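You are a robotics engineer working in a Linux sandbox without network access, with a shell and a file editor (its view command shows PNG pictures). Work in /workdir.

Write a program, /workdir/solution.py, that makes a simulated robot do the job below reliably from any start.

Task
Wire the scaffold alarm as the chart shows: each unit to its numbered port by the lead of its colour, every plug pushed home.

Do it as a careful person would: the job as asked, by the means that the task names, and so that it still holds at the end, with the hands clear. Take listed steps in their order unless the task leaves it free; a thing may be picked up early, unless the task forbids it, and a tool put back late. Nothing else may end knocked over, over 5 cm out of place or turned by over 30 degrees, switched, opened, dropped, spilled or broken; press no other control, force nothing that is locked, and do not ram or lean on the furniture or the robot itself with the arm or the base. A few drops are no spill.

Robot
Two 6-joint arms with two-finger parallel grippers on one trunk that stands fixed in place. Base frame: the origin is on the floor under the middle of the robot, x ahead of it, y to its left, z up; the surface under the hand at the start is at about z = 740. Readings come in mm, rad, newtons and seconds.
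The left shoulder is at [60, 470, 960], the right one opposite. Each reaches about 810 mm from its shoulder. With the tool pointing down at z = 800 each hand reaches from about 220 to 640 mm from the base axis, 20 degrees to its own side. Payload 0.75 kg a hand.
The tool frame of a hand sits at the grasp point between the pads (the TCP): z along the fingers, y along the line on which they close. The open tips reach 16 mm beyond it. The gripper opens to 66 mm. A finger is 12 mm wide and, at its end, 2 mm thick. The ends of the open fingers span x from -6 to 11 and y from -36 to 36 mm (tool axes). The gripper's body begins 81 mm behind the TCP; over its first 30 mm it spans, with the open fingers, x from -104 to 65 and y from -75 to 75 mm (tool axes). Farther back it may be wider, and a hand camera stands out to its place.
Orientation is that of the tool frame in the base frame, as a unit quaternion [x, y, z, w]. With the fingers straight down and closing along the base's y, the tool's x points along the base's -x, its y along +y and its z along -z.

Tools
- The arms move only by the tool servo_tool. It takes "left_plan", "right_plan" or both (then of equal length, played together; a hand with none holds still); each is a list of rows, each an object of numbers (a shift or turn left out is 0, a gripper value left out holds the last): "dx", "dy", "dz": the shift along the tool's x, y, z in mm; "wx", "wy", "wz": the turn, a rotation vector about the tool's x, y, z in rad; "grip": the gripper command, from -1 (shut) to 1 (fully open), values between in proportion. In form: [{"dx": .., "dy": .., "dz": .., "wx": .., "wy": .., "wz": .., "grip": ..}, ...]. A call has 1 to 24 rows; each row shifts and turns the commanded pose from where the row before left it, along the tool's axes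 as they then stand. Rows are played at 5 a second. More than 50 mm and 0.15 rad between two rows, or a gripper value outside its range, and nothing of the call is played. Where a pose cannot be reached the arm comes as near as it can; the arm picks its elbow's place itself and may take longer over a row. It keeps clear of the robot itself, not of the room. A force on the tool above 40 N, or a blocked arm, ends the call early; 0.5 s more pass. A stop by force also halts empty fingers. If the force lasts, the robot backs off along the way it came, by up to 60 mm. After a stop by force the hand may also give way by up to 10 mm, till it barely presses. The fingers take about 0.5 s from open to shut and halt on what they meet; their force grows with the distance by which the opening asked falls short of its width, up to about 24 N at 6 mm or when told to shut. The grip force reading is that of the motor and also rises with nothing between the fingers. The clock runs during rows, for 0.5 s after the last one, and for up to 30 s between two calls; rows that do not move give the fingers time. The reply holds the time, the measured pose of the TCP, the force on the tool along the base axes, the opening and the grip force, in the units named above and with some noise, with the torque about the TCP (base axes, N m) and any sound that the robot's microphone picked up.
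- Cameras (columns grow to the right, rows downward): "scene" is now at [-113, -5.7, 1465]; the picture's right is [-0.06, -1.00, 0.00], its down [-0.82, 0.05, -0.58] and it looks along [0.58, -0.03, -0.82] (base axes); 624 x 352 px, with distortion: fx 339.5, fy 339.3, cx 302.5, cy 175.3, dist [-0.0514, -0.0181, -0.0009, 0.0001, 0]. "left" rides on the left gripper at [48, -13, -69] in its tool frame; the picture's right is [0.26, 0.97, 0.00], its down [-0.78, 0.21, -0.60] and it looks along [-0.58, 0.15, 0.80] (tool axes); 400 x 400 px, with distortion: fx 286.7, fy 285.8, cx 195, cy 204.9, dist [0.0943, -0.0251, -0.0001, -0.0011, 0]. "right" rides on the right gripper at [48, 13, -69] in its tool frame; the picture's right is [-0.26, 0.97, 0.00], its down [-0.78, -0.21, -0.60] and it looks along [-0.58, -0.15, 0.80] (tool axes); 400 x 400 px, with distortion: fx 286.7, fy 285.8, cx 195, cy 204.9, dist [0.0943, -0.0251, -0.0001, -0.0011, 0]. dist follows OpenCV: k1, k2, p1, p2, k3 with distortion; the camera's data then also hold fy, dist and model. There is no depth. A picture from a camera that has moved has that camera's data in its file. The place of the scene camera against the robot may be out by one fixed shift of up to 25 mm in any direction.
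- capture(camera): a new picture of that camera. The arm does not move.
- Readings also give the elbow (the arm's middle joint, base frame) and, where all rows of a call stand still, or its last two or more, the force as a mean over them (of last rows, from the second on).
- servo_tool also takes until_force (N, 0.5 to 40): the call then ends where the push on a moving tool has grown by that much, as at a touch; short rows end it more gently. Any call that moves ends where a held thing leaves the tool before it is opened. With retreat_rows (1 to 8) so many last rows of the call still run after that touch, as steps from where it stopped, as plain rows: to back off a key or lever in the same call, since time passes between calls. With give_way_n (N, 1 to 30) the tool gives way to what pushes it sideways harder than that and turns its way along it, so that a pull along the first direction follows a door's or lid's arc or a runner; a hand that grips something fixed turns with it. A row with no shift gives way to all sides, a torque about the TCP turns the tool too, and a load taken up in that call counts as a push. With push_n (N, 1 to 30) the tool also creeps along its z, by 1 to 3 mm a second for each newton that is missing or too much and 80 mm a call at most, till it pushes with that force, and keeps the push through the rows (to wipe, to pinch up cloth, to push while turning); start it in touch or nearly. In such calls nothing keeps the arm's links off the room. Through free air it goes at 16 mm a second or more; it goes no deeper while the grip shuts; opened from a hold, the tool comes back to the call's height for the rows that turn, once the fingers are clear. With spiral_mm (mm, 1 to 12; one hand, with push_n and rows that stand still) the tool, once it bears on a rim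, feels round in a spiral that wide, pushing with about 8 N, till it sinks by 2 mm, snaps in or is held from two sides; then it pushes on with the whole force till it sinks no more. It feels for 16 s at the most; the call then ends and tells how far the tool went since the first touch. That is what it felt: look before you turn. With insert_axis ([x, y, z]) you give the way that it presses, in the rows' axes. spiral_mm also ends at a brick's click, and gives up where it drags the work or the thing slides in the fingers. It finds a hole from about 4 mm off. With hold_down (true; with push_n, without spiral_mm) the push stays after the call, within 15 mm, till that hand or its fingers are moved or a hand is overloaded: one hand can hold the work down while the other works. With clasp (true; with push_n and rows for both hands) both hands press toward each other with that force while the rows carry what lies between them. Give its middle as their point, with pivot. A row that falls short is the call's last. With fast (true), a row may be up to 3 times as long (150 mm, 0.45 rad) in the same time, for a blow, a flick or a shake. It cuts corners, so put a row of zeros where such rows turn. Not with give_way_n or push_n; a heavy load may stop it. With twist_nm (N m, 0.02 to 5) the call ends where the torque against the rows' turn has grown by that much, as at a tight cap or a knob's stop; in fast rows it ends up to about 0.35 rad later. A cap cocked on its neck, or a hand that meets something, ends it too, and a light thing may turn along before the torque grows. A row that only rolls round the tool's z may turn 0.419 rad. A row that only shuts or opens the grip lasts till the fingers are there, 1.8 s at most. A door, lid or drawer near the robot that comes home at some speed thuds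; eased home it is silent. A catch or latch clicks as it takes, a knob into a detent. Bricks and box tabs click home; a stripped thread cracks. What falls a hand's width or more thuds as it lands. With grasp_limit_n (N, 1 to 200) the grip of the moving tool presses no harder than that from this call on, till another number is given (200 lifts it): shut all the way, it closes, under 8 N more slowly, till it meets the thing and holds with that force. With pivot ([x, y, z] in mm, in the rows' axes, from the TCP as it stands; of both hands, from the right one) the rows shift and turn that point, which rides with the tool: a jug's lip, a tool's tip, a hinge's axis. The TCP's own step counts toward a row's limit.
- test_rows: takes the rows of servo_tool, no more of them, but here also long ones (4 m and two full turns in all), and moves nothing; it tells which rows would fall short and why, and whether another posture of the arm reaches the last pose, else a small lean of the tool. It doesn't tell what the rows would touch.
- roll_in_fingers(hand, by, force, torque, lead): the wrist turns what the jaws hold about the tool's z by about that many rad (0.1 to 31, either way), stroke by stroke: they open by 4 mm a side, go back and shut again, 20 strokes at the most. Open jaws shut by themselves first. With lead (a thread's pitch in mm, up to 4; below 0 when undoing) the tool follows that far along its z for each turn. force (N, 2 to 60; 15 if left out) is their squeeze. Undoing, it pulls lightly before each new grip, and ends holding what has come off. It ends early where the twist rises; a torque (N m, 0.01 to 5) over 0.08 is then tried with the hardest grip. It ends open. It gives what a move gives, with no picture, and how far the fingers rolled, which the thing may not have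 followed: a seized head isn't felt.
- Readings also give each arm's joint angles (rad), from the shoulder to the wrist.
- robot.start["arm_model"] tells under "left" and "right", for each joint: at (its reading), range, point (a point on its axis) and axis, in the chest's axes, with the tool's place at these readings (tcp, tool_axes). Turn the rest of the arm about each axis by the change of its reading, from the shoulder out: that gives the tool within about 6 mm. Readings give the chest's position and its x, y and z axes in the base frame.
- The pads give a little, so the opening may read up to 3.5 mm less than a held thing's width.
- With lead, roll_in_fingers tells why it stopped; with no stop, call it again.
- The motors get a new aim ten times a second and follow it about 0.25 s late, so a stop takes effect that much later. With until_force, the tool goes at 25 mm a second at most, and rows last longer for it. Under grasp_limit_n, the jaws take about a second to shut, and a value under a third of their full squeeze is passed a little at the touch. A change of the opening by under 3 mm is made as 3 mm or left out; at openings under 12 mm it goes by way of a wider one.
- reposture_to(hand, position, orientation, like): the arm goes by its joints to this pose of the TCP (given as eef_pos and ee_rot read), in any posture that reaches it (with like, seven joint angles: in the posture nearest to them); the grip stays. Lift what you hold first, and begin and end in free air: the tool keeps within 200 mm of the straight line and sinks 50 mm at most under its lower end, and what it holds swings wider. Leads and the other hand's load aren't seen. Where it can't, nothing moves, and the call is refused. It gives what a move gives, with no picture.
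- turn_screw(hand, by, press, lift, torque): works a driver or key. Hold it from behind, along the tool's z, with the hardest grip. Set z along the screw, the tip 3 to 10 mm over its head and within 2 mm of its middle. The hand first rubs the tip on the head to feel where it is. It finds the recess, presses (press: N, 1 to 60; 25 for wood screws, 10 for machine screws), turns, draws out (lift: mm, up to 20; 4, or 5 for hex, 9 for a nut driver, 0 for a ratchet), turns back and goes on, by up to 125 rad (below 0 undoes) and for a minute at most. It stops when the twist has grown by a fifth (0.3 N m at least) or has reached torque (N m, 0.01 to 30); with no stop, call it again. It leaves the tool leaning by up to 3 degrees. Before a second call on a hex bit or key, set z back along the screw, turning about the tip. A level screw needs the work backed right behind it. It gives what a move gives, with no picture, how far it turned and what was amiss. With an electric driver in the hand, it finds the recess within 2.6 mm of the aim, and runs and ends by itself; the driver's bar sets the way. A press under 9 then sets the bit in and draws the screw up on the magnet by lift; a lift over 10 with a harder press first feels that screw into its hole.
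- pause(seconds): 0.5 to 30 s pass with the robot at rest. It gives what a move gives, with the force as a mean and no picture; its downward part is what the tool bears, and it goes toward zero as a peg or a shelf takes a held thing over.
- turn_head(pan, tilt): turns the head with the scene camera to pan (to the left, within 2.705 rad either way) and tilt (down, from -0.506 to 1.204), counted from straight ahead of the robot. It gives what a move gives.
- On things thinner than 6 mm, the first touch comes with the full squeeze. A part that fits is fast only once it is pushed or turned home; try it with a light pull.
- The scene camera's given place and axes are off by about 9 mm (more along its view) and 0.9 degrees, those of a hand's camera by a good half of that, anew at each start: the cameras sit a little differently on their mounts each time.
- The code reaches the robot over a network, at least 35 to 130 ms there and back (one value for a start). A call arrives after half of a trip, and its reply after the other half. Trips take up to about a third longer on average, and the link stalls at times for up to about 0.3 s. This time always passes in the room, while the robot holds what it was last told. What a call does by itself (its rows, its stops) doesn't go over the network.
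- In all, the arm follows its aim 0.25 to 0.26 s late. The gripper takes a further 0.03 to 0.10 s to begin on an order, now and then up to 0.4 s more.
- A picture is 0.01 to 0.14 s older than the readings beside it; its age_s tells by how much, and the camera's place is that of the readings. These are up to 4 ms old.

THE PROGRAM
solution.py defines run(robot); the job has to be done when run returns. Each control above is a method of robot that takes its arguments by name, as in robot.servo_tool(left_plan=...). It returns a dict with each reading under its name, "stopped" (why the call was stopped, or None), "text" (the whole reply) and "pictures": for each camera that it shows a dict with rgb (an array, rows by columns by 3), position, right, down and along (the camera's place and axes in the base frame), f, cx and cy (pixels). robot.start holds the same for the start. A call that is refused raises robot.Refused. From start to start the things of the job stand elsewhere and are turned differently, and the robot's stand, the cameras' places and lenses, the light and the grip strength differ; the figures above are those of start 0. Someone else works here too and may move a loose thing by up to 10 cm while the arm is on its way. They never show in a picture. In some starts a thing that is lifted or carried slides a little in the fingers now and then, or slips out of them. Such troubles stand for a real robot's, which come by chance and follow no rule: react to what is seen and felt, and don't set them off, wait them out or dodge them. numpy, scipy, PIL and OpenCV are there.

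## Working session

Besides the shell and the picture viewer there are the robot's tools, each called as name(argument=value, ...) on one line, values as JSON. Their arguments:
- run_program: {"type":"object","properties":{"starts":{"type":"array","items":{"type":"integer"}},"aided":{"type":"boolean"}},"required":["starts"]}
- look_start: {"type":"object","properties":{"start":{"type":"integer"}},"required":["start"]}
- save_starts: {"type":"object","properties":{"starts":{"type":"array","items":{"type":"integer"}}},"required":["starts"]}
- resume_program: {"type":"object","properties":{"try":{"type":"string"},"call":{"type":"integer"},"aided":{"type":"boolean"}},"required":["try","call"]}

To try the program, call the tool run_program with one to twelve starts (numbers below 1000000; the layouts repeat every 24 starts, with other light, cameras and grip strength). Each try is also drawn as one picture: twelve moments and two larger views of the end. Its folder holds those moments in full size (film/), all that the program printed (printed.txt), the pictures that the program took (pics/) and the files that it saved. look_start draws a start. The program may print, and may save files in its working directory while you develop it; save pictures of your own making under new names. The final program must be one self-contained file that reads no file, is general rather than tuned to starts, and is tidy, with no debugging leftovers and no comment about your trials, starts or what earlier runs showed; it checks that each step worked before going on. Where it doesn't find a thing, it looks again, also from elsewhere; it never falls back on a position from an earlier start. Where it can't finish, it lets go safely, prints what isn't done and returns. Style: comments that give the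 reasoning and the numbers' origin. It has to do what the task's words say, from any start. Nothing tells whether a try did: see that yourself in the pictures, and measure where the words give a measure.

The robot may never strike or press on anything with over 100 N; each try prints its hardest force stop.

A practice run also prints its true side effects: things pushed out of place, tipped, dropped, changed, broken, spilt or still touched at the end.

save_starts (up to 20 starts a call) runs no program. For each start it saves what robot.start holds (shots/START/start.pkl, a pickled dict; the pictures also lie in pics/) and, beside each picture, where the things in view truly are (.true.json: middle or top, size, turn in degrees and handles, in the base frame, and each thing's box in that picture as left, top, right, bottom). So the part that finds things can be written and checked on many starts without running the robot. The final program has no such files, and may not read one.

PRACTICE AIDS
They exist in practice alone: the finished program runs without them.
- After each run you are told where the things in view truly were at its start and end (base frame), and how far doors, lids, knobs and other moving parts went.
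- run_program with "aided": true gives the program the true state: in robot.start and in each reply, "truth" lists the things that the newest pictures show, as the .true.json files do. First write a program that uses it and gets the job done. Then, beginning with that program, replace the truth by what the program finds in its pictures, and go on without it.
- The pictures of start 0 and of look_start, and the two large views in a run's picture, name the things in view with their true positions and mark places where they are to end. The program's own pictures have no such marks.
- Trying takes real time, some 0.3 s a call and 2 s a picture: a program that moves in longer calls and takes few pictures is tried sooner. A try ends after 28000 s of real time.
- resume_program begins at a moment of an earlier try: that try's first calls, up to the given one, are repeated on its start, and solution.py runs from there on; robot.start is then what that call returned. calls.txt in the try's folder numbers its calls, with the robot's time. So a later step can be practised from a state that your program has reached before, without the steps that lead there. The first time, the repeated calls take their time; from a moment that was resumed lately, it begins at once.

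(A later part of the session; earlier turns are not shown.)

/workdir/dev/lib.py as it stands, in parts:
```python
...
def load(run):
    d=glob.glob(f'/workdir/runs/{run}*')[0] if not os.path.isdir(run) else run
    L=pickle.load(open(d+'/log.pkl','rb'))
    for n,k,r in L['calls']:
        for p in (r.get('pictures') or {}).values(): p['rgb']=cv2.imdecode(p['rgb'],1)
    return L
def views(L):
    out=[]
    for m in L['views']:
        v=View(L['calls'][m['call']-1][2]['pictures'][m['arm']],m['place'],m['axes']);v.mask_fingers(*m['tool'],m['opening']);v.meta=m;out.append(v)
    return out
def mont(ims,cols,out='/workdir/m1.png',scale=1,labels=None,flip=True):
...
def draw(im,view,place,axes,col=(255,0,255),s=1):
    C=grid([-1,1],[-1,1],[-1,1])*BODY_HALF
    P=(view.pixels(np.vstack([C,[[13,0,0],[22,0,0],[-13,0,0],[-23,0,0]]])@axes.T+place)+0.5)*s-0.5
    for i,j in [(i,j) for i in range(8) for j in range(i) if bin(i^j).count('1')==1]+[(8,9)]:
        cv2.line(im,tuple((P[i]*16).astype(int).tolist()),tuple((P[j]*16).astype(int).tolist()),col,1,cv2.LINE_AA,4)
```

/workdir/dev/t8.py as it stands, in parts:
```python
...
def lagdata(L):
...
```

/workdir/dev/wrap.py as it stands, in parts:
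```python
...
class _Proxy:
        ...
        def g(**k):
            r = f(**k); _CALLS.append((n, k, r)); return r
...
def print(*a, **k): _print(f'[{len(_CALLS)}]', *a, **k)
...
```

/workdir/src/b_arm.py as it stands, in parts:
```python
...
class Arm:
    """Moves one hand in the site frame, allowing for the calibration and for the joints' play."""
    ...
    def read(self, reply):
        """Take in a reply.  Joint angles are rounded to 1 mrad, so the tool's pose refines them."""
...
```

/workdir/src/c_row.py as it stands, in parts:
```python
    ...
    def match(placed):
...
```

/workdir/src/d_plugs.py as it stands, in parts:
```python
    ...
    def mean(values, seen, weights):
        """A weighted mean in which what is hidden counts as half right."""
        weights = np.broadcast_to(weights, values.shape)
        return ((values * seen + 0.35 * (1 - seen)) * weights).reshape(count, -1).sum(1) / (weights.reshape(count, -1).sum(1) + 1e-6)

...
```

```bash
cd /workdir && cat runs/012_start39/printed.txt | cut -c1-150 | tr -s ' '
```

```text
[6] [0.4, 0, 0] 0 1 0 dp [ 0.4 -0.2 0.1] dq [-0.8 0.4 -1.7 1.7 -0.1 -2. ] F [-6.4 10.3 0.7]
[7] [0.4, 0, 0] 0 1 0 dp [ 1.3 0.3 -0.8] dq [-2.5 3.4 -2.4 0. 0.1 -2.1] F [-5.8 10.1 -0.2]
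[8] [0.4, 0, 0] 0 1 0 dp [0.4 0. 0.2] dq [-0.7 0.3 -1.3 -0.3 0.3 -0.2] F [-5.3 9.7 0.4]
[9] [0.4, 0, 0] 0 1 0 dp [ 0.4 -0.1 0.3] dq [-0.5 -0.2 -0.5 -0.1 -0.1 -0.9] F [-5.6 10.2 1.3]
[10] [0.4, 0, 0] 0 1 0 dp [0.4 0. 0.1] dq [-1.1 0.2 -0.9 0.4 -0. -1.9] F [-6.3 11.1 1.3]
[11] [0.4, 0, 0] 0 1 0 dp [ 0.5 -0.4 0.5] dq [-1.3 -0. -2.1 1.9 -0.2 -2.2] F [-6. 10.2 -0.6]
[12] [0.4, 0, 0] 0 1 0 dp [ 0.4 -0.4 0.1] dq [-0.4 1.3 -2.3 0.3 -0.1 -1.6] F [-5.9 10.8 0. ]
[13] [0.4, 0, 0] 0 1 0 dp [ 0.4 -0.3 0.2] dq [-0.1 0.6 -2.1 -0.1 1.6 -0.2] F [-5.1 10.8 -0.2]
[14] [0.4, 0, 0] 0 1 0 dp [ 0.1 -0.1 0.1] dq [-0.1 -0. -0.2 -0.1 -0.1 -0. ] F [-4.6 6. 0.5]
[15] [0.4, 0, 0] 0 1 0 dp [ 0.1 -0.1 0. ] dq [-0.2 0.3 -0.7 0.3 0.2 0.4] F [-4.2 6.5 1.3]
[16] [0.4, 0, 0] 0 1 0 dp [ 1. 0.5 -0.7] dq [-2.1 1.4 -0.2 -0.3 -0.6 -0.4] F [-4.9 9. 0.7]
[17] [0.4, 0, 0] 0 1 0 dp [ 0.1 -0.2 0.1] dq [ 0. 0. -0.3 -0. -0.1 -0. ] F [-5.2 7.9 0.4]
[18] [0.4, 0, 0] 0 1 0 dp [ 0.1 -0.1 0.1] dq [-0.1 0.4 -1.2 0.1 0.4 -0.1] F [-4.6 8.7 0.8]
[19] [0.4, 0, 0] 0 1 0 dp [0.3 0.3 0.2] dq [-1.2 -0.4 -0.1 1.5 0.1 -3.3] F [-5.7 9.7 0. ]
[20] [0.4, 0, 0] 0 1 0 dp [ 0.2 -0.1 0.1] dq [-0.2 -0. -0.3 -0.1 -0.1 -0.1] F [-5.5 8.8 -0.6]
[21] [0.4, 0, 0] 0 1 0 dp [ 0.5 0.2 -0.2] dq [-1.5 1.5 -1.7 0.6 0.3 -1.4] F [-5.4 8.4 0.9]
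[22] [0.4, 0, 0] 0 1 3 dp [ 0.2 -0.2 0.1] dq [-0.1 0. -0.4 -0.1 -0.2 -0. ] F [-4.5 5.6 0.2]
[23] [0.4, 0, 0] 0 1 3 dp [0.7 0.1 0.1] dq [-1.5 0.5 -1.4 0.2 0.1 -3.2] F [-4.1 9.8 0.3]
[24] [0.4, 0, 0] 0 1 3 dp [1. 0.1 0.6] dq [-0.6 4.6 -9.9 0.5 12.4 -0.6] F [-4.6 10.4 -0.3]
[25] [0.4, 0, 0] 0 1 3 dp [-0.2 -0.4 0. ] dq [-0.3 -0.1 -0. 2.5 -1.7 0.7] F [-3.7 7.2 0.1]
[26] [0.4, 0, 0] 0 1 3 dp [ 0.6 -0.4 0.1] dq [-1. 0. -0.7 -0. -2.1 -0.1] F [-1. 0.8 2.5]
[27] [0.4, 0, 0] 0 1 3 dp [ 0.1 -0.2 0. ] dq [-0.2 0.6 -1.3 0.4 0.3 -1.6] F [-4.4 7.5 1.2]
[28] [0.4, 0, 0] 0 1 3 dp [1. 0.4 0.2] dq [-2.2 -0.2 -0.5 1.2 -0.1 -2.3] F [-3.2 5.4 1.7]
[29] [0.4, 0, 0] 0 1 3 dp [ 0. -0.2 0. ] dq [ 0.1 1. -1.2 0. 0.2 0. ] F [-3.5 6.2 0.8]
[30] [0.4, 0, 0] 0 1 3 dp [ 0.2 -0.2 0.1] dq [ 0. 0.1 -0.3 -0.4 -0.2 -0.5] F [-3.7 7.4 1.6]
[31] [0.4, 0, 0] 0 1 3 dp [ 0.2 -0.1 0. ] dq [-0.2 0.6 -1.2 0. 0.3 -0.1] F [-2. 3.1 1. ]
[32] [0.4, 0, 0] 0 1 3 dp [ 0.9 0.5 -0.1] dq [-2.8 0.1 -0.2 0.7 -0.4 -4.5] F [-4.3 7.2 -0.2]
[33] [0.4, 0, 0] 0 1 3 dp [ 0.1 -0.2 0.1] dq [ 0. 0. -0.3 -0. -0.1 -0. ] F [-3.4 6.8 0.5]
[34] [0.4, 0, 0] 0.04 1 0 dp [0.4 0.5 0.2] dq [ -1.6 1.5 -3.2 2.1 4. -14.1] F [-4.5 9.7 0.6]
[35] [0.4, 0, 0] 0.04 1 0 dp [1.6 0.9 0.3] dq [-2.7 0.1 -1.3 -0.7 1.8 6.6] F [-3.7 5.3 1. ]
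[36] [0.4, 0, 0] 0.04 1 0 dp [-0.2 -1.3 0.1] dq [-0.4 -0.2 -0.6 3.9 -4.7 -6.7] F [-2.2 2.9 2.3]
[37] [0.4, 0, 0] 0.04 1 0 dp [0.4 0.1 0. ] dq [-0.5 0.1 -0.2 -0.6 -0.1 2. ] F [-3.6 6.4 0.8]
[38] [0.4, 0, 0] 0.04 1 0 dp [-0.5 0.9 0. ] dq [ 0.1 0.8 -1.1 0.5 4.9 -3.7] F [-5.1 9.7 0.4]
[39] [0.4, 0, 0] 0.04 1 0 dp [ 1.3 0.3 -0.4] dq [-1.5 1.7 -1.8 -3.1 1.5 6.7] F [-3.8 8.8 0.2]
[40] [0.4, 0, 0] 0.04 1 0 dp [ 0.3 -0.2 0.1] dq [ -2.4 0.8 -2.8 7. 0.4 -13.7] F [-6.7 11.1 -0.4]
[41] [0.4, 0, 0] 0.04 1 0 dp [ 0.8 -0.3 0.5] dq [-0.2 -0.2 -0.9 -2.6 -0.5 -1.5] F [-5.6 10.4 -0.4]
[42] [0.4, 0, 0] 0.04 1 0 dp [ 1. -0.6 -0.8] dq [-1.1 4.1 -3.6 -1.3 -1.5 12.5] F [-0.7 2. 2.4]
[43] [0.4, 0, 0] 0.04 1 0 dp [-0.2 -0.3 -0.1] dq [ -0.1 -0.1 -0.4 3.1 -0.6 -16.5] F [-4.4 7.4 0.4]
[44] [0.4, 0, 0] 0.04 1 0 dp [ 1.6 -0.5 1.3] dq [-2.4 0.8 -5.1 0.4 0.4 4.2] F [-1.8 3.7 1. ]
[45] [0.4, 0, 0] 0.04 1 0 dp [ 0.4 1. -0.1] dq [-1.1 0.2 0.1 -2. 3. 3.1] F [-1.9 3.5 1.1]
[46] [3, 0, 0] 0 1 0 dp [ 0.7 -0.3 -0.1] dq [-0.3 1.1 -1.4 -2.1 -0.7 4.9] F [-5.8 8. 1.5]
[47] [3, 0, 0] 0 1 0 dp [ 3.2 0.4 -0.6] dq [-5.7 4.7 -5.6 -0.3 -0.6 -8.4] F [-6.4 10.5 0.8]
[48] [3, 0, 0] 0 1 0 dp [ 3.4 -0.7 0.1] dq [ -5.7 6.4 -11.1 2.2 1.1 -8.7] F [-6.5 10.8 0.4]
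[49] [3, 0, 0] 0 1 0 dp [3.3 0.6 1. ] dq [-6.9 0.7 -5. 1.7 0. -8.9] F [-6.2 11.5 0.2]
[50] [3, 0, 0] 0 1 0 dp [ 3. 0. -0.2] dq [-5.7 6.2 -9.7 1.4 2.2 -7.1] F [-6.9 11.4 0.1]
[51] [3, 0, 0] 0 1 0 dp [ 2.6 1.2 -0.9] dq [-6. 2.8 -2.2 1.7 -0.4 -5.5] F [-7.1 11.2 -0.1]
[52] [3, 0, 0] 0 1 0 dp [ 2. 0.5 -0.2] dq [-3.8 2.1 -3.3 0.3 0.1 -4.8] F [-7.4 10.4 1.4]
[53] [3, 0, 0] 0 1 0 dp [ 2.8 0. -0.2] dq [-5.7 4.9 -7.4 2.1 0.1 -7.1] F [-7.8 10.4 0.3]
[54] [3, 0, 0] 0 1 0 dp [ 3.8 -0.5 0.4] dq [ -6.1 5.1 -10.2 1.7 -0. -8.7] F [-6.4 11.3 -0.7]
[55] [3, 0, 0] 0 1 0 dp [ 2. -0.1 -0.3] dq [-3.5 4.6 -7. 1.2 1.8 -4.9] F [-6.2 11.4 0.1]
[56] [3, 0, 0] 0 4 0 dp [ 4.1 0.1 -0.8] dq [ -7.2 8.6 -12.1 2.1 2.3 -9.1] F [-7.2 10.3 0.1]
[57] [3, 0, 0] 0 4 0 dp [ 2.3 -1.2 0.8] dq [ -3. 4.4 -11.1 2.2 3. -6.7] F [-5.9 11.2 0.4]
[58] [3, 0, 0] 0 4 0 dp [ 4.3 1. -0.5] dq [-8.8 5.4 -7.7 2.9 -0.3 -9.4] F [-7. 10.7 0.7]
[59] [3, 0, 0] 0 4 0 dp [ 1.8 -0.3 0.6] dq [-3. 2.8 -6.9 1.9 2.3 -5. ] F [-7.2 10.5 -0.3]
[60] [3, 0, 0] 0 4 0 dp [ 3.1 -1.3 0. ] dq [ -4.3 8.9 -16. 3.8 5.1 -8.8] F [-7.5 11.9 -0.5]
[61] [3, 0, 0] 0 4 0 dp [3.2 0.2 0.2] dq [-5.4 4.2 -8.6 1.3 2. -7.8] F [-8.3 10.5 0.4]
[62] [3, 0, 0] 0 4 0 dp [ 2.3 0. -0.6] dq [-4.2 5.6 -7.3 1.7 0.2 -4.4] F [-7.7 11.4 -0.7]
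[63] [3, 0, 0] 0 4 0 dp [ 3.5 0. -0.2] dq [ -6.1 5.8 -10.1 2.5 1.8 -8.3] F [-8.1 10.5 0.1]
[64] [3, 0, 0] 0 4 0 dp [ 4.6 -0.1 -0.2] dq [ -7.5 8.6 -14.5 2.8 2.8 -10.1] F [-7.6 11.8 -0.4]
[65] [3, 0, 0] 0 4 0 dp [ 2. 0.7 -0.5] dq [-4.3 3.6 -4.6 1.6 0.1 -5.6] F [-8. 12.1 -0.8]
[66] [-1, 0, 0] 0 1 0 dp [ 0.2 -0.2 0.1] dq [-0.1 0.1 -0.4 -0.1 -0.2 -0. ] F [-5.9 8.7 0.5]
[67] [-1, 0, 0] 0 1 0 dp [ 0. -0.1 0.1] dq [ 0. -0.2 -0.1 0.2 -0.3 0. ] F [-4.8 5.9 0.3]
[68] [-1, 0, 0] 0 1 0 dp [-0.1 -0.1 -0.1] dq [ 0.6 0.7 -1. -0.3 0.9 0.1] F [-1.9 2.5 0.9]
[69] [-1, 0, 0] 0 1 0 dp [-0.9 -0.5 -0.1] dq [1.9 0. 0.3 0. 0.3 3.2] F [ 1. -0.7 2.5]
[70] [-1, 0, 0] 0 1 0 dp [-1.5 -1.3 0. ] dq [ 3.6 -0.5 1. -0.2 -0.3 3.9] F [ 2.3 -1.7 1.4]
[71] [-1, 0, 0] 0 1 0 dp [-0.6 -0.5 -0.4] dq [ 1.6 0.8 -0.1 0.2 -0.3 0.7] F [ 3.8 -4.2 1.2]
[72] [-1, 0, 0] 0 1 0 dp [-0.8 -0.1 0.1] dq [ 1.1 -0.4 0.6 0.1 0.4 1.7] F [ 2.1 -2.8 1.2]
[73] [-1, 0, 0] 0 1 0 dp [-0.6 0.7 -1. ] dq [ 0.4 0.1 3.1 -1.2 -0. 2.4] F [ 3.8 -4.2 2. ]
[74] [-1, 0, 0] 0 1 0 dp [-0.9 0.5 -1.6] dq [ 1.4 0.9 3.3 -1. -0.1 1.6] F [ 6. -6.2 0.4]
[75] [-1, 0, 0] 0 1 0 dp [-1.3 0.4 -0.9] dq [ 1.4 -0.5 3.8 0.3 0. 1.2] F [ 6. -7.4 1. ]
[76] [-1, 0, 0] 0 1 0 dp [-1. -0.9 -0.1] dq [ 3. -0.3 1. -1. -0.3 2.4] F [ 4.4 -6.5 0.6]
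[77] [-1, 0, 0] 0 1 0 dp [-1.5 0.9 -1.6] dq [ 1.6 -0.4 5.5 -0.3 -0.2 3.7] F [ 5.1 -8.4 1.5]
[78] [-1, 0, 0] 0 1 0 dp [-0.2 0.1 -0.1] dq [ 0.2 0.1 0.3 -0.1 0.4 -0. ] F [ 5.7 -8. -0.3]
[79] [-1, 0, 0] 0 1 0 dp [-1.8 0.3 -1.2] dq [ 2.6 0.2 3.8 -1.3 0.2 2.8] F [ 5.3 -9.3 0.2]
[80] [0, 0, -1] 0 1 0 dp [ 0. -0.2 -0.2] dq [ 0. -0.3 1.4 -0.2 -2.5 0.2] F [ 5.7 -7.5 0.6]
[81] [0, 0, -1] 0 1 0 dp [-0.1 0.1 -0.1] dq [ 0.1 -0.4 1.2 -0.3 -0.1 0. ] F [ 5.8 -7.4 0.3]
[82] [0, 0, -1] 0 1 0 dp [ 0.2 -0.3 0. ] dq [ 0.1 0. 0.4 -1.4 -3. 2.4] F [ 5. -6.8 -0.1]
[83] [0, 0, -1] 0 1 0 dp [-0.6 0. -1. ] dq [ 1. 0.2 3.3 -0.5 -3.6 2.8] F [ 4.4 -5.3 0.9]
[84] [0, 0, -1] 0 1 0 dp [ 0.1 -0.2 -0.1] dq [ 0.3 0.3 -0.2 -1.4 -0.2 0.3] F [ 4. -5.1 0.7]
[85] [0, 0, -1] 0 1 0 dp [-0.1 0.1 -0.4] dq [ 0.1 -0.7 3.7 -1.5 -4.6 3.4] F [ 4.9 -7. 2.2]
[86] [0, 0, -1] 0 1 0 dp [-0.4 0.2 -1. ] dq [ 0.3 0.3 2.8 -0.2 -2.3 1.8] F [ 2. -3.3 0.7]
[87] [0, 0, -1] 0 1 0 dp [ 0.1 -0.2 -0.1] dq [-0. 0.2 -0. -0. -0.9 0. ] F [ 2.3 -4.1 1.9]
[88] [0, 0, -1] 0 1 0 dp [-0.3 0.5 -1.1] dq [ 0. -0.2 4.7 -2. -5.7 3. ] F [ 4.5 -5.8 0.5]
[89] [0, 0, -1] 0 1 0 dp [ 0.2 -0.4 -0.1] dq [ 0.1 -0.2 1.3 -1.3 -3.3 0.4] F [ 3.7 -6.1 1.3]
[90] [0, 0, -1] 0 1 0 dp [ 0.1 -0.1 -0.1] dq [-0.2 0. 0.3 -0.2 -2. 0.1] F [ 2.3 -4.3 1.3]
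[91] [0, 0, -1] 0 1 0 dp [-0.2 0.8 -1.4] dq [-0. 0.3 4.5 -2. -2.4 3.6] F [ 4.7 -5.9 1.5]
[92] [0, 0, -1] 0 1 0 dp [ 0.1 -0.2 -0.2] dq [-0.2 0.2 0.5 -0.1 -2.8 0.1] F [ 3.8 -5.3 1.9]
[93] [0, 0, -1] 0 1 0 dp [ 0.1 -0.1 -0.3] dq [-0.1 -0.2 1.7 -0.8 -3.1 3.1] F [ 4.4 -5.7 2.1]
[94] [0, 0, 1] 0 1 0 dp [-0.3 0.2 -0.2] dq [ 0.2 -0.2 1. 0.1 -0.1 0.1] F [ 1.9 -3.3 2.4]
[95] [0, 0, 1] 0 1 0 dp [-0.1 0.1 -0.1] dq [ 0.4 0.1 0.2 -0.2 0.2 0.2] F [ 3. -4. 0.8]
[96] [0, 0, 1] 0 1 0 dp [-0.2 0.6 0.1] dq [-0.4 -0.2 0. 0.2 3.2 -2.3] F [-2. 2.4 -0.6]
[97] [0, 0, 1] 0 1 0 dp [0. 0. 0.] dq [0. 0. 0. 0. 0. 0.] F [-1.5 2.6 -0.6]
[98] [0, 0, 1] 0 1 0 dp [-0.2 0.5 0. ] dq [ 0.1 -0.1 -0.1 -0.2 2.8 -0.1] F [-1.5 4.4 -1.4]
[99] [0, 0, 1] 0 1 0 dp [-0.5 0.5 -0.2] dq [ 0.3 0.4 -0.6 0.7 4.1 -1. ] F [-1.8 1.8 -1.6]
[100] [0, 0, 1] 0 1 0 dp [-0.1 0.2 0.1] dq [ 0.1 -0.1 -0.2 0.2 2. -2.1] F [-3.5 4.5 -2.3]
[101] [0, 0, 1] 0 1 0 dp [-0.3 0.2 0.1] dq [-0.2 -0.4 0. 2.1 1.1 -1.9] F [-3.8 4.9 -2.3]
[102] [0, 0, 1] 0 1 0 dp [-0.6 0. -0.1] dq [-0.2 0.5 -1.9 5. 4.1 -2.7] F [-3.4 5.5 -2.7]
[103] [0, 0, 1] 0 1 0 dp [0. 0.1 0.2] dq [-0.1 -0.2 -0.5 0.4 2. -1.7] F [-3.7 5. -2.7]
[104] [0, 0, 1] 0 1 0 dp [ 0.1 -0.1 0.3] dq [ 0.1 -0.4 -0.2 -0.4 -0.4 -0.4] F [-2.9 4. -2.9]
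[105] [0, 0, 1] 0 1 0 dp [-0.2 0.4 0.1] dq [-0.3 0.2 -1.4 1.9 3.4 -2. ] F [-4.4 5.1 -2.5]
[106] [0, 0, 1] 0 1 0 dp [-0.1 0.3 0.3] dq [ 0.1 -0.4 -0.7 0.3 3.3 -0.1] F [-3.7 6.1 -2.8]
[107] [0, 0, 1] 0 1 0 dp [0.1 0.1 0.4] dq [-0.4 0.1 -2. 1.5 3.1 -2. ] F [-3.5 4.8 -3.4]
[108] [0, 0, 1] 0 1 0 dp [-0.1 0.2 0.3] dq [ 0.1 -0.8 -0.3 0.1 2.2 -0.9] F [-3.5 4.8 -3.5]
[109] [0, 0, 1] 0 1 0 dp [-0.1 0.4 0.3] dq [-0.5 -0.5 -0.2 1.7 2.3 -2. ] F [-1.7 3.1 -3.1]
[110] [0, 0, 1] 0 1 0 dp [ 0. -0.3 0.9] dq [ 0.6 0.3 -3.8 -0. 5.1 -0.2] F [-2.8 4.9 -4.5]
[111] [0, 0, 1] 0 1 0 dp [ 0.1 -0.2 0.4] dq [ 0. -0.5 -0.4 0.2 -0.3 0. ] F [-1.5 4. -4. ]
[112] [0, 0, 0] 0.04 1 0 dp [ 0.4 -0.5 1. ] dq [-0. 0.5 -5. 1.1 4.6 -4. ] F [ 0.2 -1.7 -2.3]
[113] [0, 0, 0] 0.04 1 0 dp [-0.9 -0.4 0.4] dq [ 0.2 -1.6 0.4 5.2 0.5 -7.8] F [-2.3 1.8 -3. ]
[114] [0, 0, 0] 0.04 1 0 dp [0.5 0.1 0.3] dq [-0.8 -0.3 -0.4 0.2 -0.4 -1.7] F [-0.7 1. -3.7]
[115] [0, 0, 0] 0.04 1 0 dp [0.6 0.2 0.8] dq [ 0.9 0.1 -1.5 -6.8 2.5 9.3] F [-0.1 -1.9 -2.8]
[116] [0, 0, 0] 0.04 1 0 dp [-1. -0.4 0. ] dq [ 0.2 -0.4 -0.5 6.4 1.8 -11.9] F [-0.5 0.9 -1.7]
[116] cpu 0 pics 0
```

```bash
cd /workdir
cat > dev/t10.py <<'E'
import sys;args=sys.argv[1:];__name__='x'
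exec(open('dev/t8.py').read())
import re
def freemoves(run):
    L=load(run);D=lagdata(L);txt=open(glob.glob(f'runs/{run}*')[0]+'/printed.txt').read()
    bad={int(m) for m in re.findall(r'\[(\d+)\] +(?:push|down (?:0.5|-1.5)|width)',txt)}
    out={}
    for name,rows in D.items():
        R=[]
        for r in rows:
            A=np.vstack([r['aim']-r['daim'],r['aims']])
            # direction of the last motion of the aim
            way=np.zeros(6)
            for j in range(6):
                d=A[-1,j]-A[:,j];k=np.where(np.abs(d)>0.006)[0]
                if len(k): way[j]=np.sign(d[k[-1]])
            r['way']=way*(np.abs(r['dq'])>0.002);r['free']=r['i'] not in bad and r['n']>1 and r['n']<24 and np.abs(r['daim']).max()>0.004
            R.append(r)
        out[name]=R
    return out
if args:
  D=freemoves(args[0])
  for name,R in D.items():
    F=[r for r in R if r['free']];print(name,len(F))
    for j in range(6):
        S=[r for r in F if r['way'][j]];y=np.array([(r['q']-r['aim'])[j] for r in S])*1e3;s=np.array([r['way'][j] for r in S]);g=np.array([r['J'][2,j] for r in S])/100
        g0=g.mean();out=[]
        for A in (np.c_[s*0+1,s],np.c_[s*0+1,s,g-g0,s*(g-g0)]):
            c=np.linalg.lstsq(A,y,rcond=None)[0];e=y-A@c;out+=[c.round(1),round(1.48*np.median(np.abs(e)),1)]
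        print(' ',j,len(S),'g',round(g0,1),round(g.std(),1),*out)
E
python3 dev/t10.py 011
```

```text
left 198
  0 134 g 0.0 0.0 [-1.6 -2.2] 3.4 [-1.6 -2.2  0.   0. ] 3.4
  1 175 g -4.4 1.0 [  3.2 -15.9] 6.4 [  4.9 -17.9  -4.9   3.5] 4.8
  2 162 g -2.7 0.5 [ 0.4 -7.4] 5.5 [ 0.5 -7.2 -1.6 -0.4] 5.6
  3 142 g -0.2 0.3 [ 2.7 -4.3] 11.1 [  2.9  -4.5  11.3 -12.5] 10.0
  4 161 g -0.1 0.4 [-1.6 -2.6] 6.6 [-2.  -3.1 -6.2 -3.4] 5.4
  5 185 g -0.0 0.0 [-1.8 -1.9] 7.7 [    -2.3     -3.5 -78710.7  -4806.3] 6.5
right 118
  0 78 g 0.0 0.0 [ 0.5 -2.6] 3.0 [ 0.5 -2.6  0.   0. ] 3.0
  1 103 g -4.4 1.1 [  6.7 -16.9] 4.4 [  8.3 -18.5  -2.6   2.5] 4.0
  2 95 g -2.6 0.6 [ 3.5 -7.9] 4.6 [ 3.4 -7.7 -1.9  0.8] 4.6
  3 82 g -0.3 0.3 [ 8.  -2.3] 7.4 [ 7.9 -2.2 -6.9  1.5] 6.6
  4 94 g 0.0 0.5 [-2.2 -3.8] 4.1 [-2.  -4.  -3.8  3.2] 3.7
  5 102 g 0.0 0.0 [-3.9 -3.2] 6.7 [   -4.4    -4.1 17053.8  6434.6] 6.7
```

```bash
cd /workdir && cat > dev/t11.py <<'E'
import sys;a2=sys.argv[1:];sys.argv=['x']
exec(open('dev/t10.py').read())
DS=[R for run in a2 for R in freemoves(run).values()]
def ev(f):
    E=[]
    for R in DS: E+=f([r for r in R if r['free']])
    E=np.array(E);n=np.linalg.norm(E,axis=1);return np.percentile(n,[50,80,95,99]).round(2),np.sqrt((E**2).mean(0)).round(2)
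def cur(F,rate=0.7):
    lags=np.array([[-3, -14, -8, -3, -5, -3], [3, 16, 8, 3, 8, 3]]) / 1000;E=[]
    for r in F:
        way=r['way'];lag=r['q']-r['aim'];s=(lag-np.where(way>0,lags[0],lags[1]))*np.abs(way)
        if r['n']<7:E.append(r['J'][:3]@s)
        lags+=rate*s*np.where([way>0,way<0],1.0,Arm.DRIFT)
    return E
def kal(F,walk=0.1,pos=0.7,ori=0.008,slow=0.02,each=0.0015,jump=1.0):
    # state: centre(6), half band(6), load terms for j2,j3 (centre, band)
    x=np.r_[0,6,2,4,-2,-3, -2.4,-18,-7.5,-3,-3.5,-3.5, -3.5,-1.7,3,0]/1000
    s0=np.r_[2,4,3,5,3,3, 1,4,2.5,1.5,1.5,1.5, 1.5,1,1.5,1]/1000;P=np.diag(s0**2);x0=x.copy();E=[]
    for r in F:
        way=r['way'];lag=r['q']-r['aim'];J=r['J'];g=J[2,1:3]/100+[4.4,2.7]
        H=np.zeros((6,16));H[:,:6]=np.eye(6);H[:,6:12]=np.diag(way);H[[1,2],[12,13]]=g;H[[1,2],[14,15]]=g*way[1:3]
        d=min(1,np.linalg.norm(r['dq'])*jump)
        P=P+np.diag(np.r_[(s0[:6]*(walk+d*0.7))**2,(s0[6:]*slow)**2])
        s=lag-H@x
        if r['n']<7:E.append(J[:3]@(s*np.abs(way)))
        Ji=np.linalg.inv(J);N=Ji@np.diag([pos**2]*3+[ori**2]*3)@Ji.T+np.diag(np.where(way!=0,each,0.03)**2)
        K=P@H.T@np.linalg.inv(H@P@H.T+N);x=x+K@s;P=P-K@H@P
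    return E
for rate in (0,0.2,0.4,0.7): print('cur',rate,*ev(lambda F:cur(F,rate)))
print('kal',*ev(kal))
for k,vs in dict(walk=(0,0.3),pos=(0.3,1.5),ori=(0.003,0.02),each=(0.0005,0.004),jump=(0,0.3,3)).items():
    for v in vs: print(k,v,*ev(lambda F:kal(F,**{k:v})))
E
python3 dev/t11.py 011
```

```text
cur 0 [2.54 4.15 7.05 9.22] [1.48 1.59 2.85]
cur 0.2 [1.8  2.84 5.07 6.99] [1.2  1.29 1.9 ]
cur 0.4 [1.62 3.11 4.79 7.51] [1.26 1.26 1.85]
cur 0.7 [1.59 3.11 4.94 8.69] [1.4  1.35 1.96]
kal [1.62 2.4  4.45 5.74] [1.13 1.23 1.5 ]
walk 0 [1.64 2.4  4.41 5.81] [1.14 1.26 1.51]
walk 0.3 [1.61 2.5  4.32 6.16] [1.13 1.2  1.5 ]
pos 0.3 [1.56 2.5  4.76 6.26] [1.15 1.25 1.54]
pos 1.5 [1.57 2.44 4.13 5.9 ] [1.12 1.24 1.48]
ori 0.003 [1.48 2.49 4.24 5.82] [1.11 1.2  1.5 ]
ori 0.02 [1.65 2.5  4.59 6.05] [1.17 1.28 1.51]
each 0.0005 [1.59 2.52 4.49 6.01] [1.16 1.25 1.52]
each 0.004 [1.53 2.43 4.14 6.01] [1.1  1.22 1.49]
jump 0 [1.55 2.46 3.81 6.42] [1.15 1.22 1.49]
jump 0.3 [1.55 2.36 3.9  5.95] [1.11 1.22 1.46]
jump 3 [1.58 2.44 4.35 5.97] [1.14 1.21 1.49]
```

```bash
cd /workdir && cat >> dev/t11.py <<'E'
def simple(F,rate=0.3,drift=(0.9,0,0,1,0.5,1),load=1):
    lags=np.array([[-3, -12, -6, 0, -6, -6], [2, 24, 9, 7, 2, 1]]) / 1000;E=[]
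    for r in F:
        g=-r['J'][2,1]/100-4.4
        l=lags.copy();l[1,1]+=0.0065*g*load;l[0,1]+=0.0005*g*load
        way=r['way'];lag=r['q']-r['aim'];s=(lag-np.where(way>0,l[0],l[1]))*np.abs(way)
        if r['n']<7:E.append(r['J'][:3]@s)
        lags+=rate*s*np.where([way>0,way<0],1.0,np.array(drift))
    return E
print()
for rate in (0,0.1,0.2,0.3,0.5):
    for dr in ((0.9,0,0,1,0.5,1),(0.8,0.5,0.5,0.8,0.8,0.8),(1,1,1,1,1,1)): print('simple',rate,dr,*ev(lambda F:simple(F,rate,dr)))
E
python3 dev/t11.py 011 | tail -15
```

```text
simple 0 (0.9, 0, 0, 1, 0.5, 1) [2.18 3.15 4.6  6.41] [1.44 1.41 1.81]
simple 0 (0.8, 0.5, 0.5, 0.8, 0.8, 0.8) [2.18 3.15 4.6  6.41] [1.44 1.41 1.81]
simple 0 (1, 1, 1, 1, 1, 1) [2.18 3.15 4.6  6.41] [1.44 1.41 1.81]
simple 0.1 (0.9, 0, 0, 1, 0.5, 1) [1.72 2.53 3.91 6.41] [1.17 1.32 1.49]
simple 0.1 (0.8, 0.5, 0.5, 0.8, 0.8, 0.8) [1.68 2.48 3.71 5.96] [1.17 1.29 1.46]
simple 0.1 (1, 1, 1, 1, 1, 1) [1.68 2.5  3.59 6.03] [1.14 1.27 1.45]
simple 0.2 (0.9, 0, 0, 1, 0.5, 1) [1.75 2.52 3.86 5.58] [1.2  1.28 1.4 ]
simple 0.2 (0.8, 0.5, 0.5, 0.8, 0.8, 0.8) [1.71 2.54 3.78 5.33] [1.2  1.24 1.36]
simple 0.2 (1, 1, 1, 1, 1, 1) [1.63 2.49 3.72 5.98] [1.14 1.22 1.38]
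simple 0.3 (0.9, 0, 0, 1, 0.5, 1) [1.69 2.8  3.99 5.19] [1.23 1.25 1.36]
simple 0.3 (0.8, 0.5, 0.5, 0.8, 0.8, 0.8) [1.56 2.63 3.63 5.43] [1.22 1.21 1.32]
simple 0.3 (1, 1, 1, 1, 1, 1) [1.51 2.35 3.77 5.72] [1.14 1.2  1.37]
simple 0.5 (0.9, 0, 0, 1, 0.5, 1) [1.54 2.94 4.24 5.82] [1.3  1.26 1.35]
simple 0.5 (0.8, 0.5, 0.5, 0.8, 0.8, 0.8) [1.44 2.78 3.99 5.28] [1.28 1.24 1.32]
simple 0.5 (1, 1, 1, 1, 1, 1) [1.34 2.59 3.77 6.07] [1.15 1.21 1.41]
```

```bash
cd /workdir && cat > dev/t12.py <<'E'
exec(open('dev/lib.py').read())
import re
def heldviews(run):
    L=load(run);V=views(L);txt=open(glob.glob(f'runs/{run}*')[0]+'/printed.txt').read()
    ev=[]
    for line in txt.splitlines():
        m=re.match(r'\[(\d+)\] PLUG (\w+) ([A-Z]+|port \d)',line)
        if m: col,sock=m[2],m[3]
        m=re.match(r'\[(\d+)\] +down -1.5 \[(.*?)\]',line)
        if m: dz=float(m[2].split()[2])
        m=re.match(r'\[(\d+)\] +width .* held \[(.*?)\] \[(.*?)\]',line)
        if m: ev.append((int(m[1]),col,sock,np.array(m[2].split(),float),np.array(m[3].split(),float),dz))
    out=[]
    for v in V:
        if v.meta['opening']<14:
            e=[e for e in ev if e[0]<v.meta['call']][-1];v.held=e;out.append(v)
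    return out
if __name__=='__main__':
    H=heldviews('011');ims=[];lab=[]
    for v in H:
        if v.meta['call']==v.held[0]+1:
            c,col,sock,p,a,dz=v.held;a=a/np.linalg.norm(a);A=np.column_stack([a,Y,np.cross(a,Y)]);P,R=v.meta['tool']
            im=cv2.resize(np.clip(v.rgb,0,255).astype(np.uint8),None,fx=3,fy=3,interpolation=cv2.INTER_CUBIC)
            im=(255*(im/255.)**0.7).astype(np.uint8)
            draw(im,v,P+R@p+dz*Z,R@A,(0,255,255),3);ims.append(im[240:720,400:760]);lab.append(f'{c} {dz}')
    mont(ims[:18],6,scale=0.8,labels=lab)
E
python3 dev/t12.py
```

```text
(no output)
```

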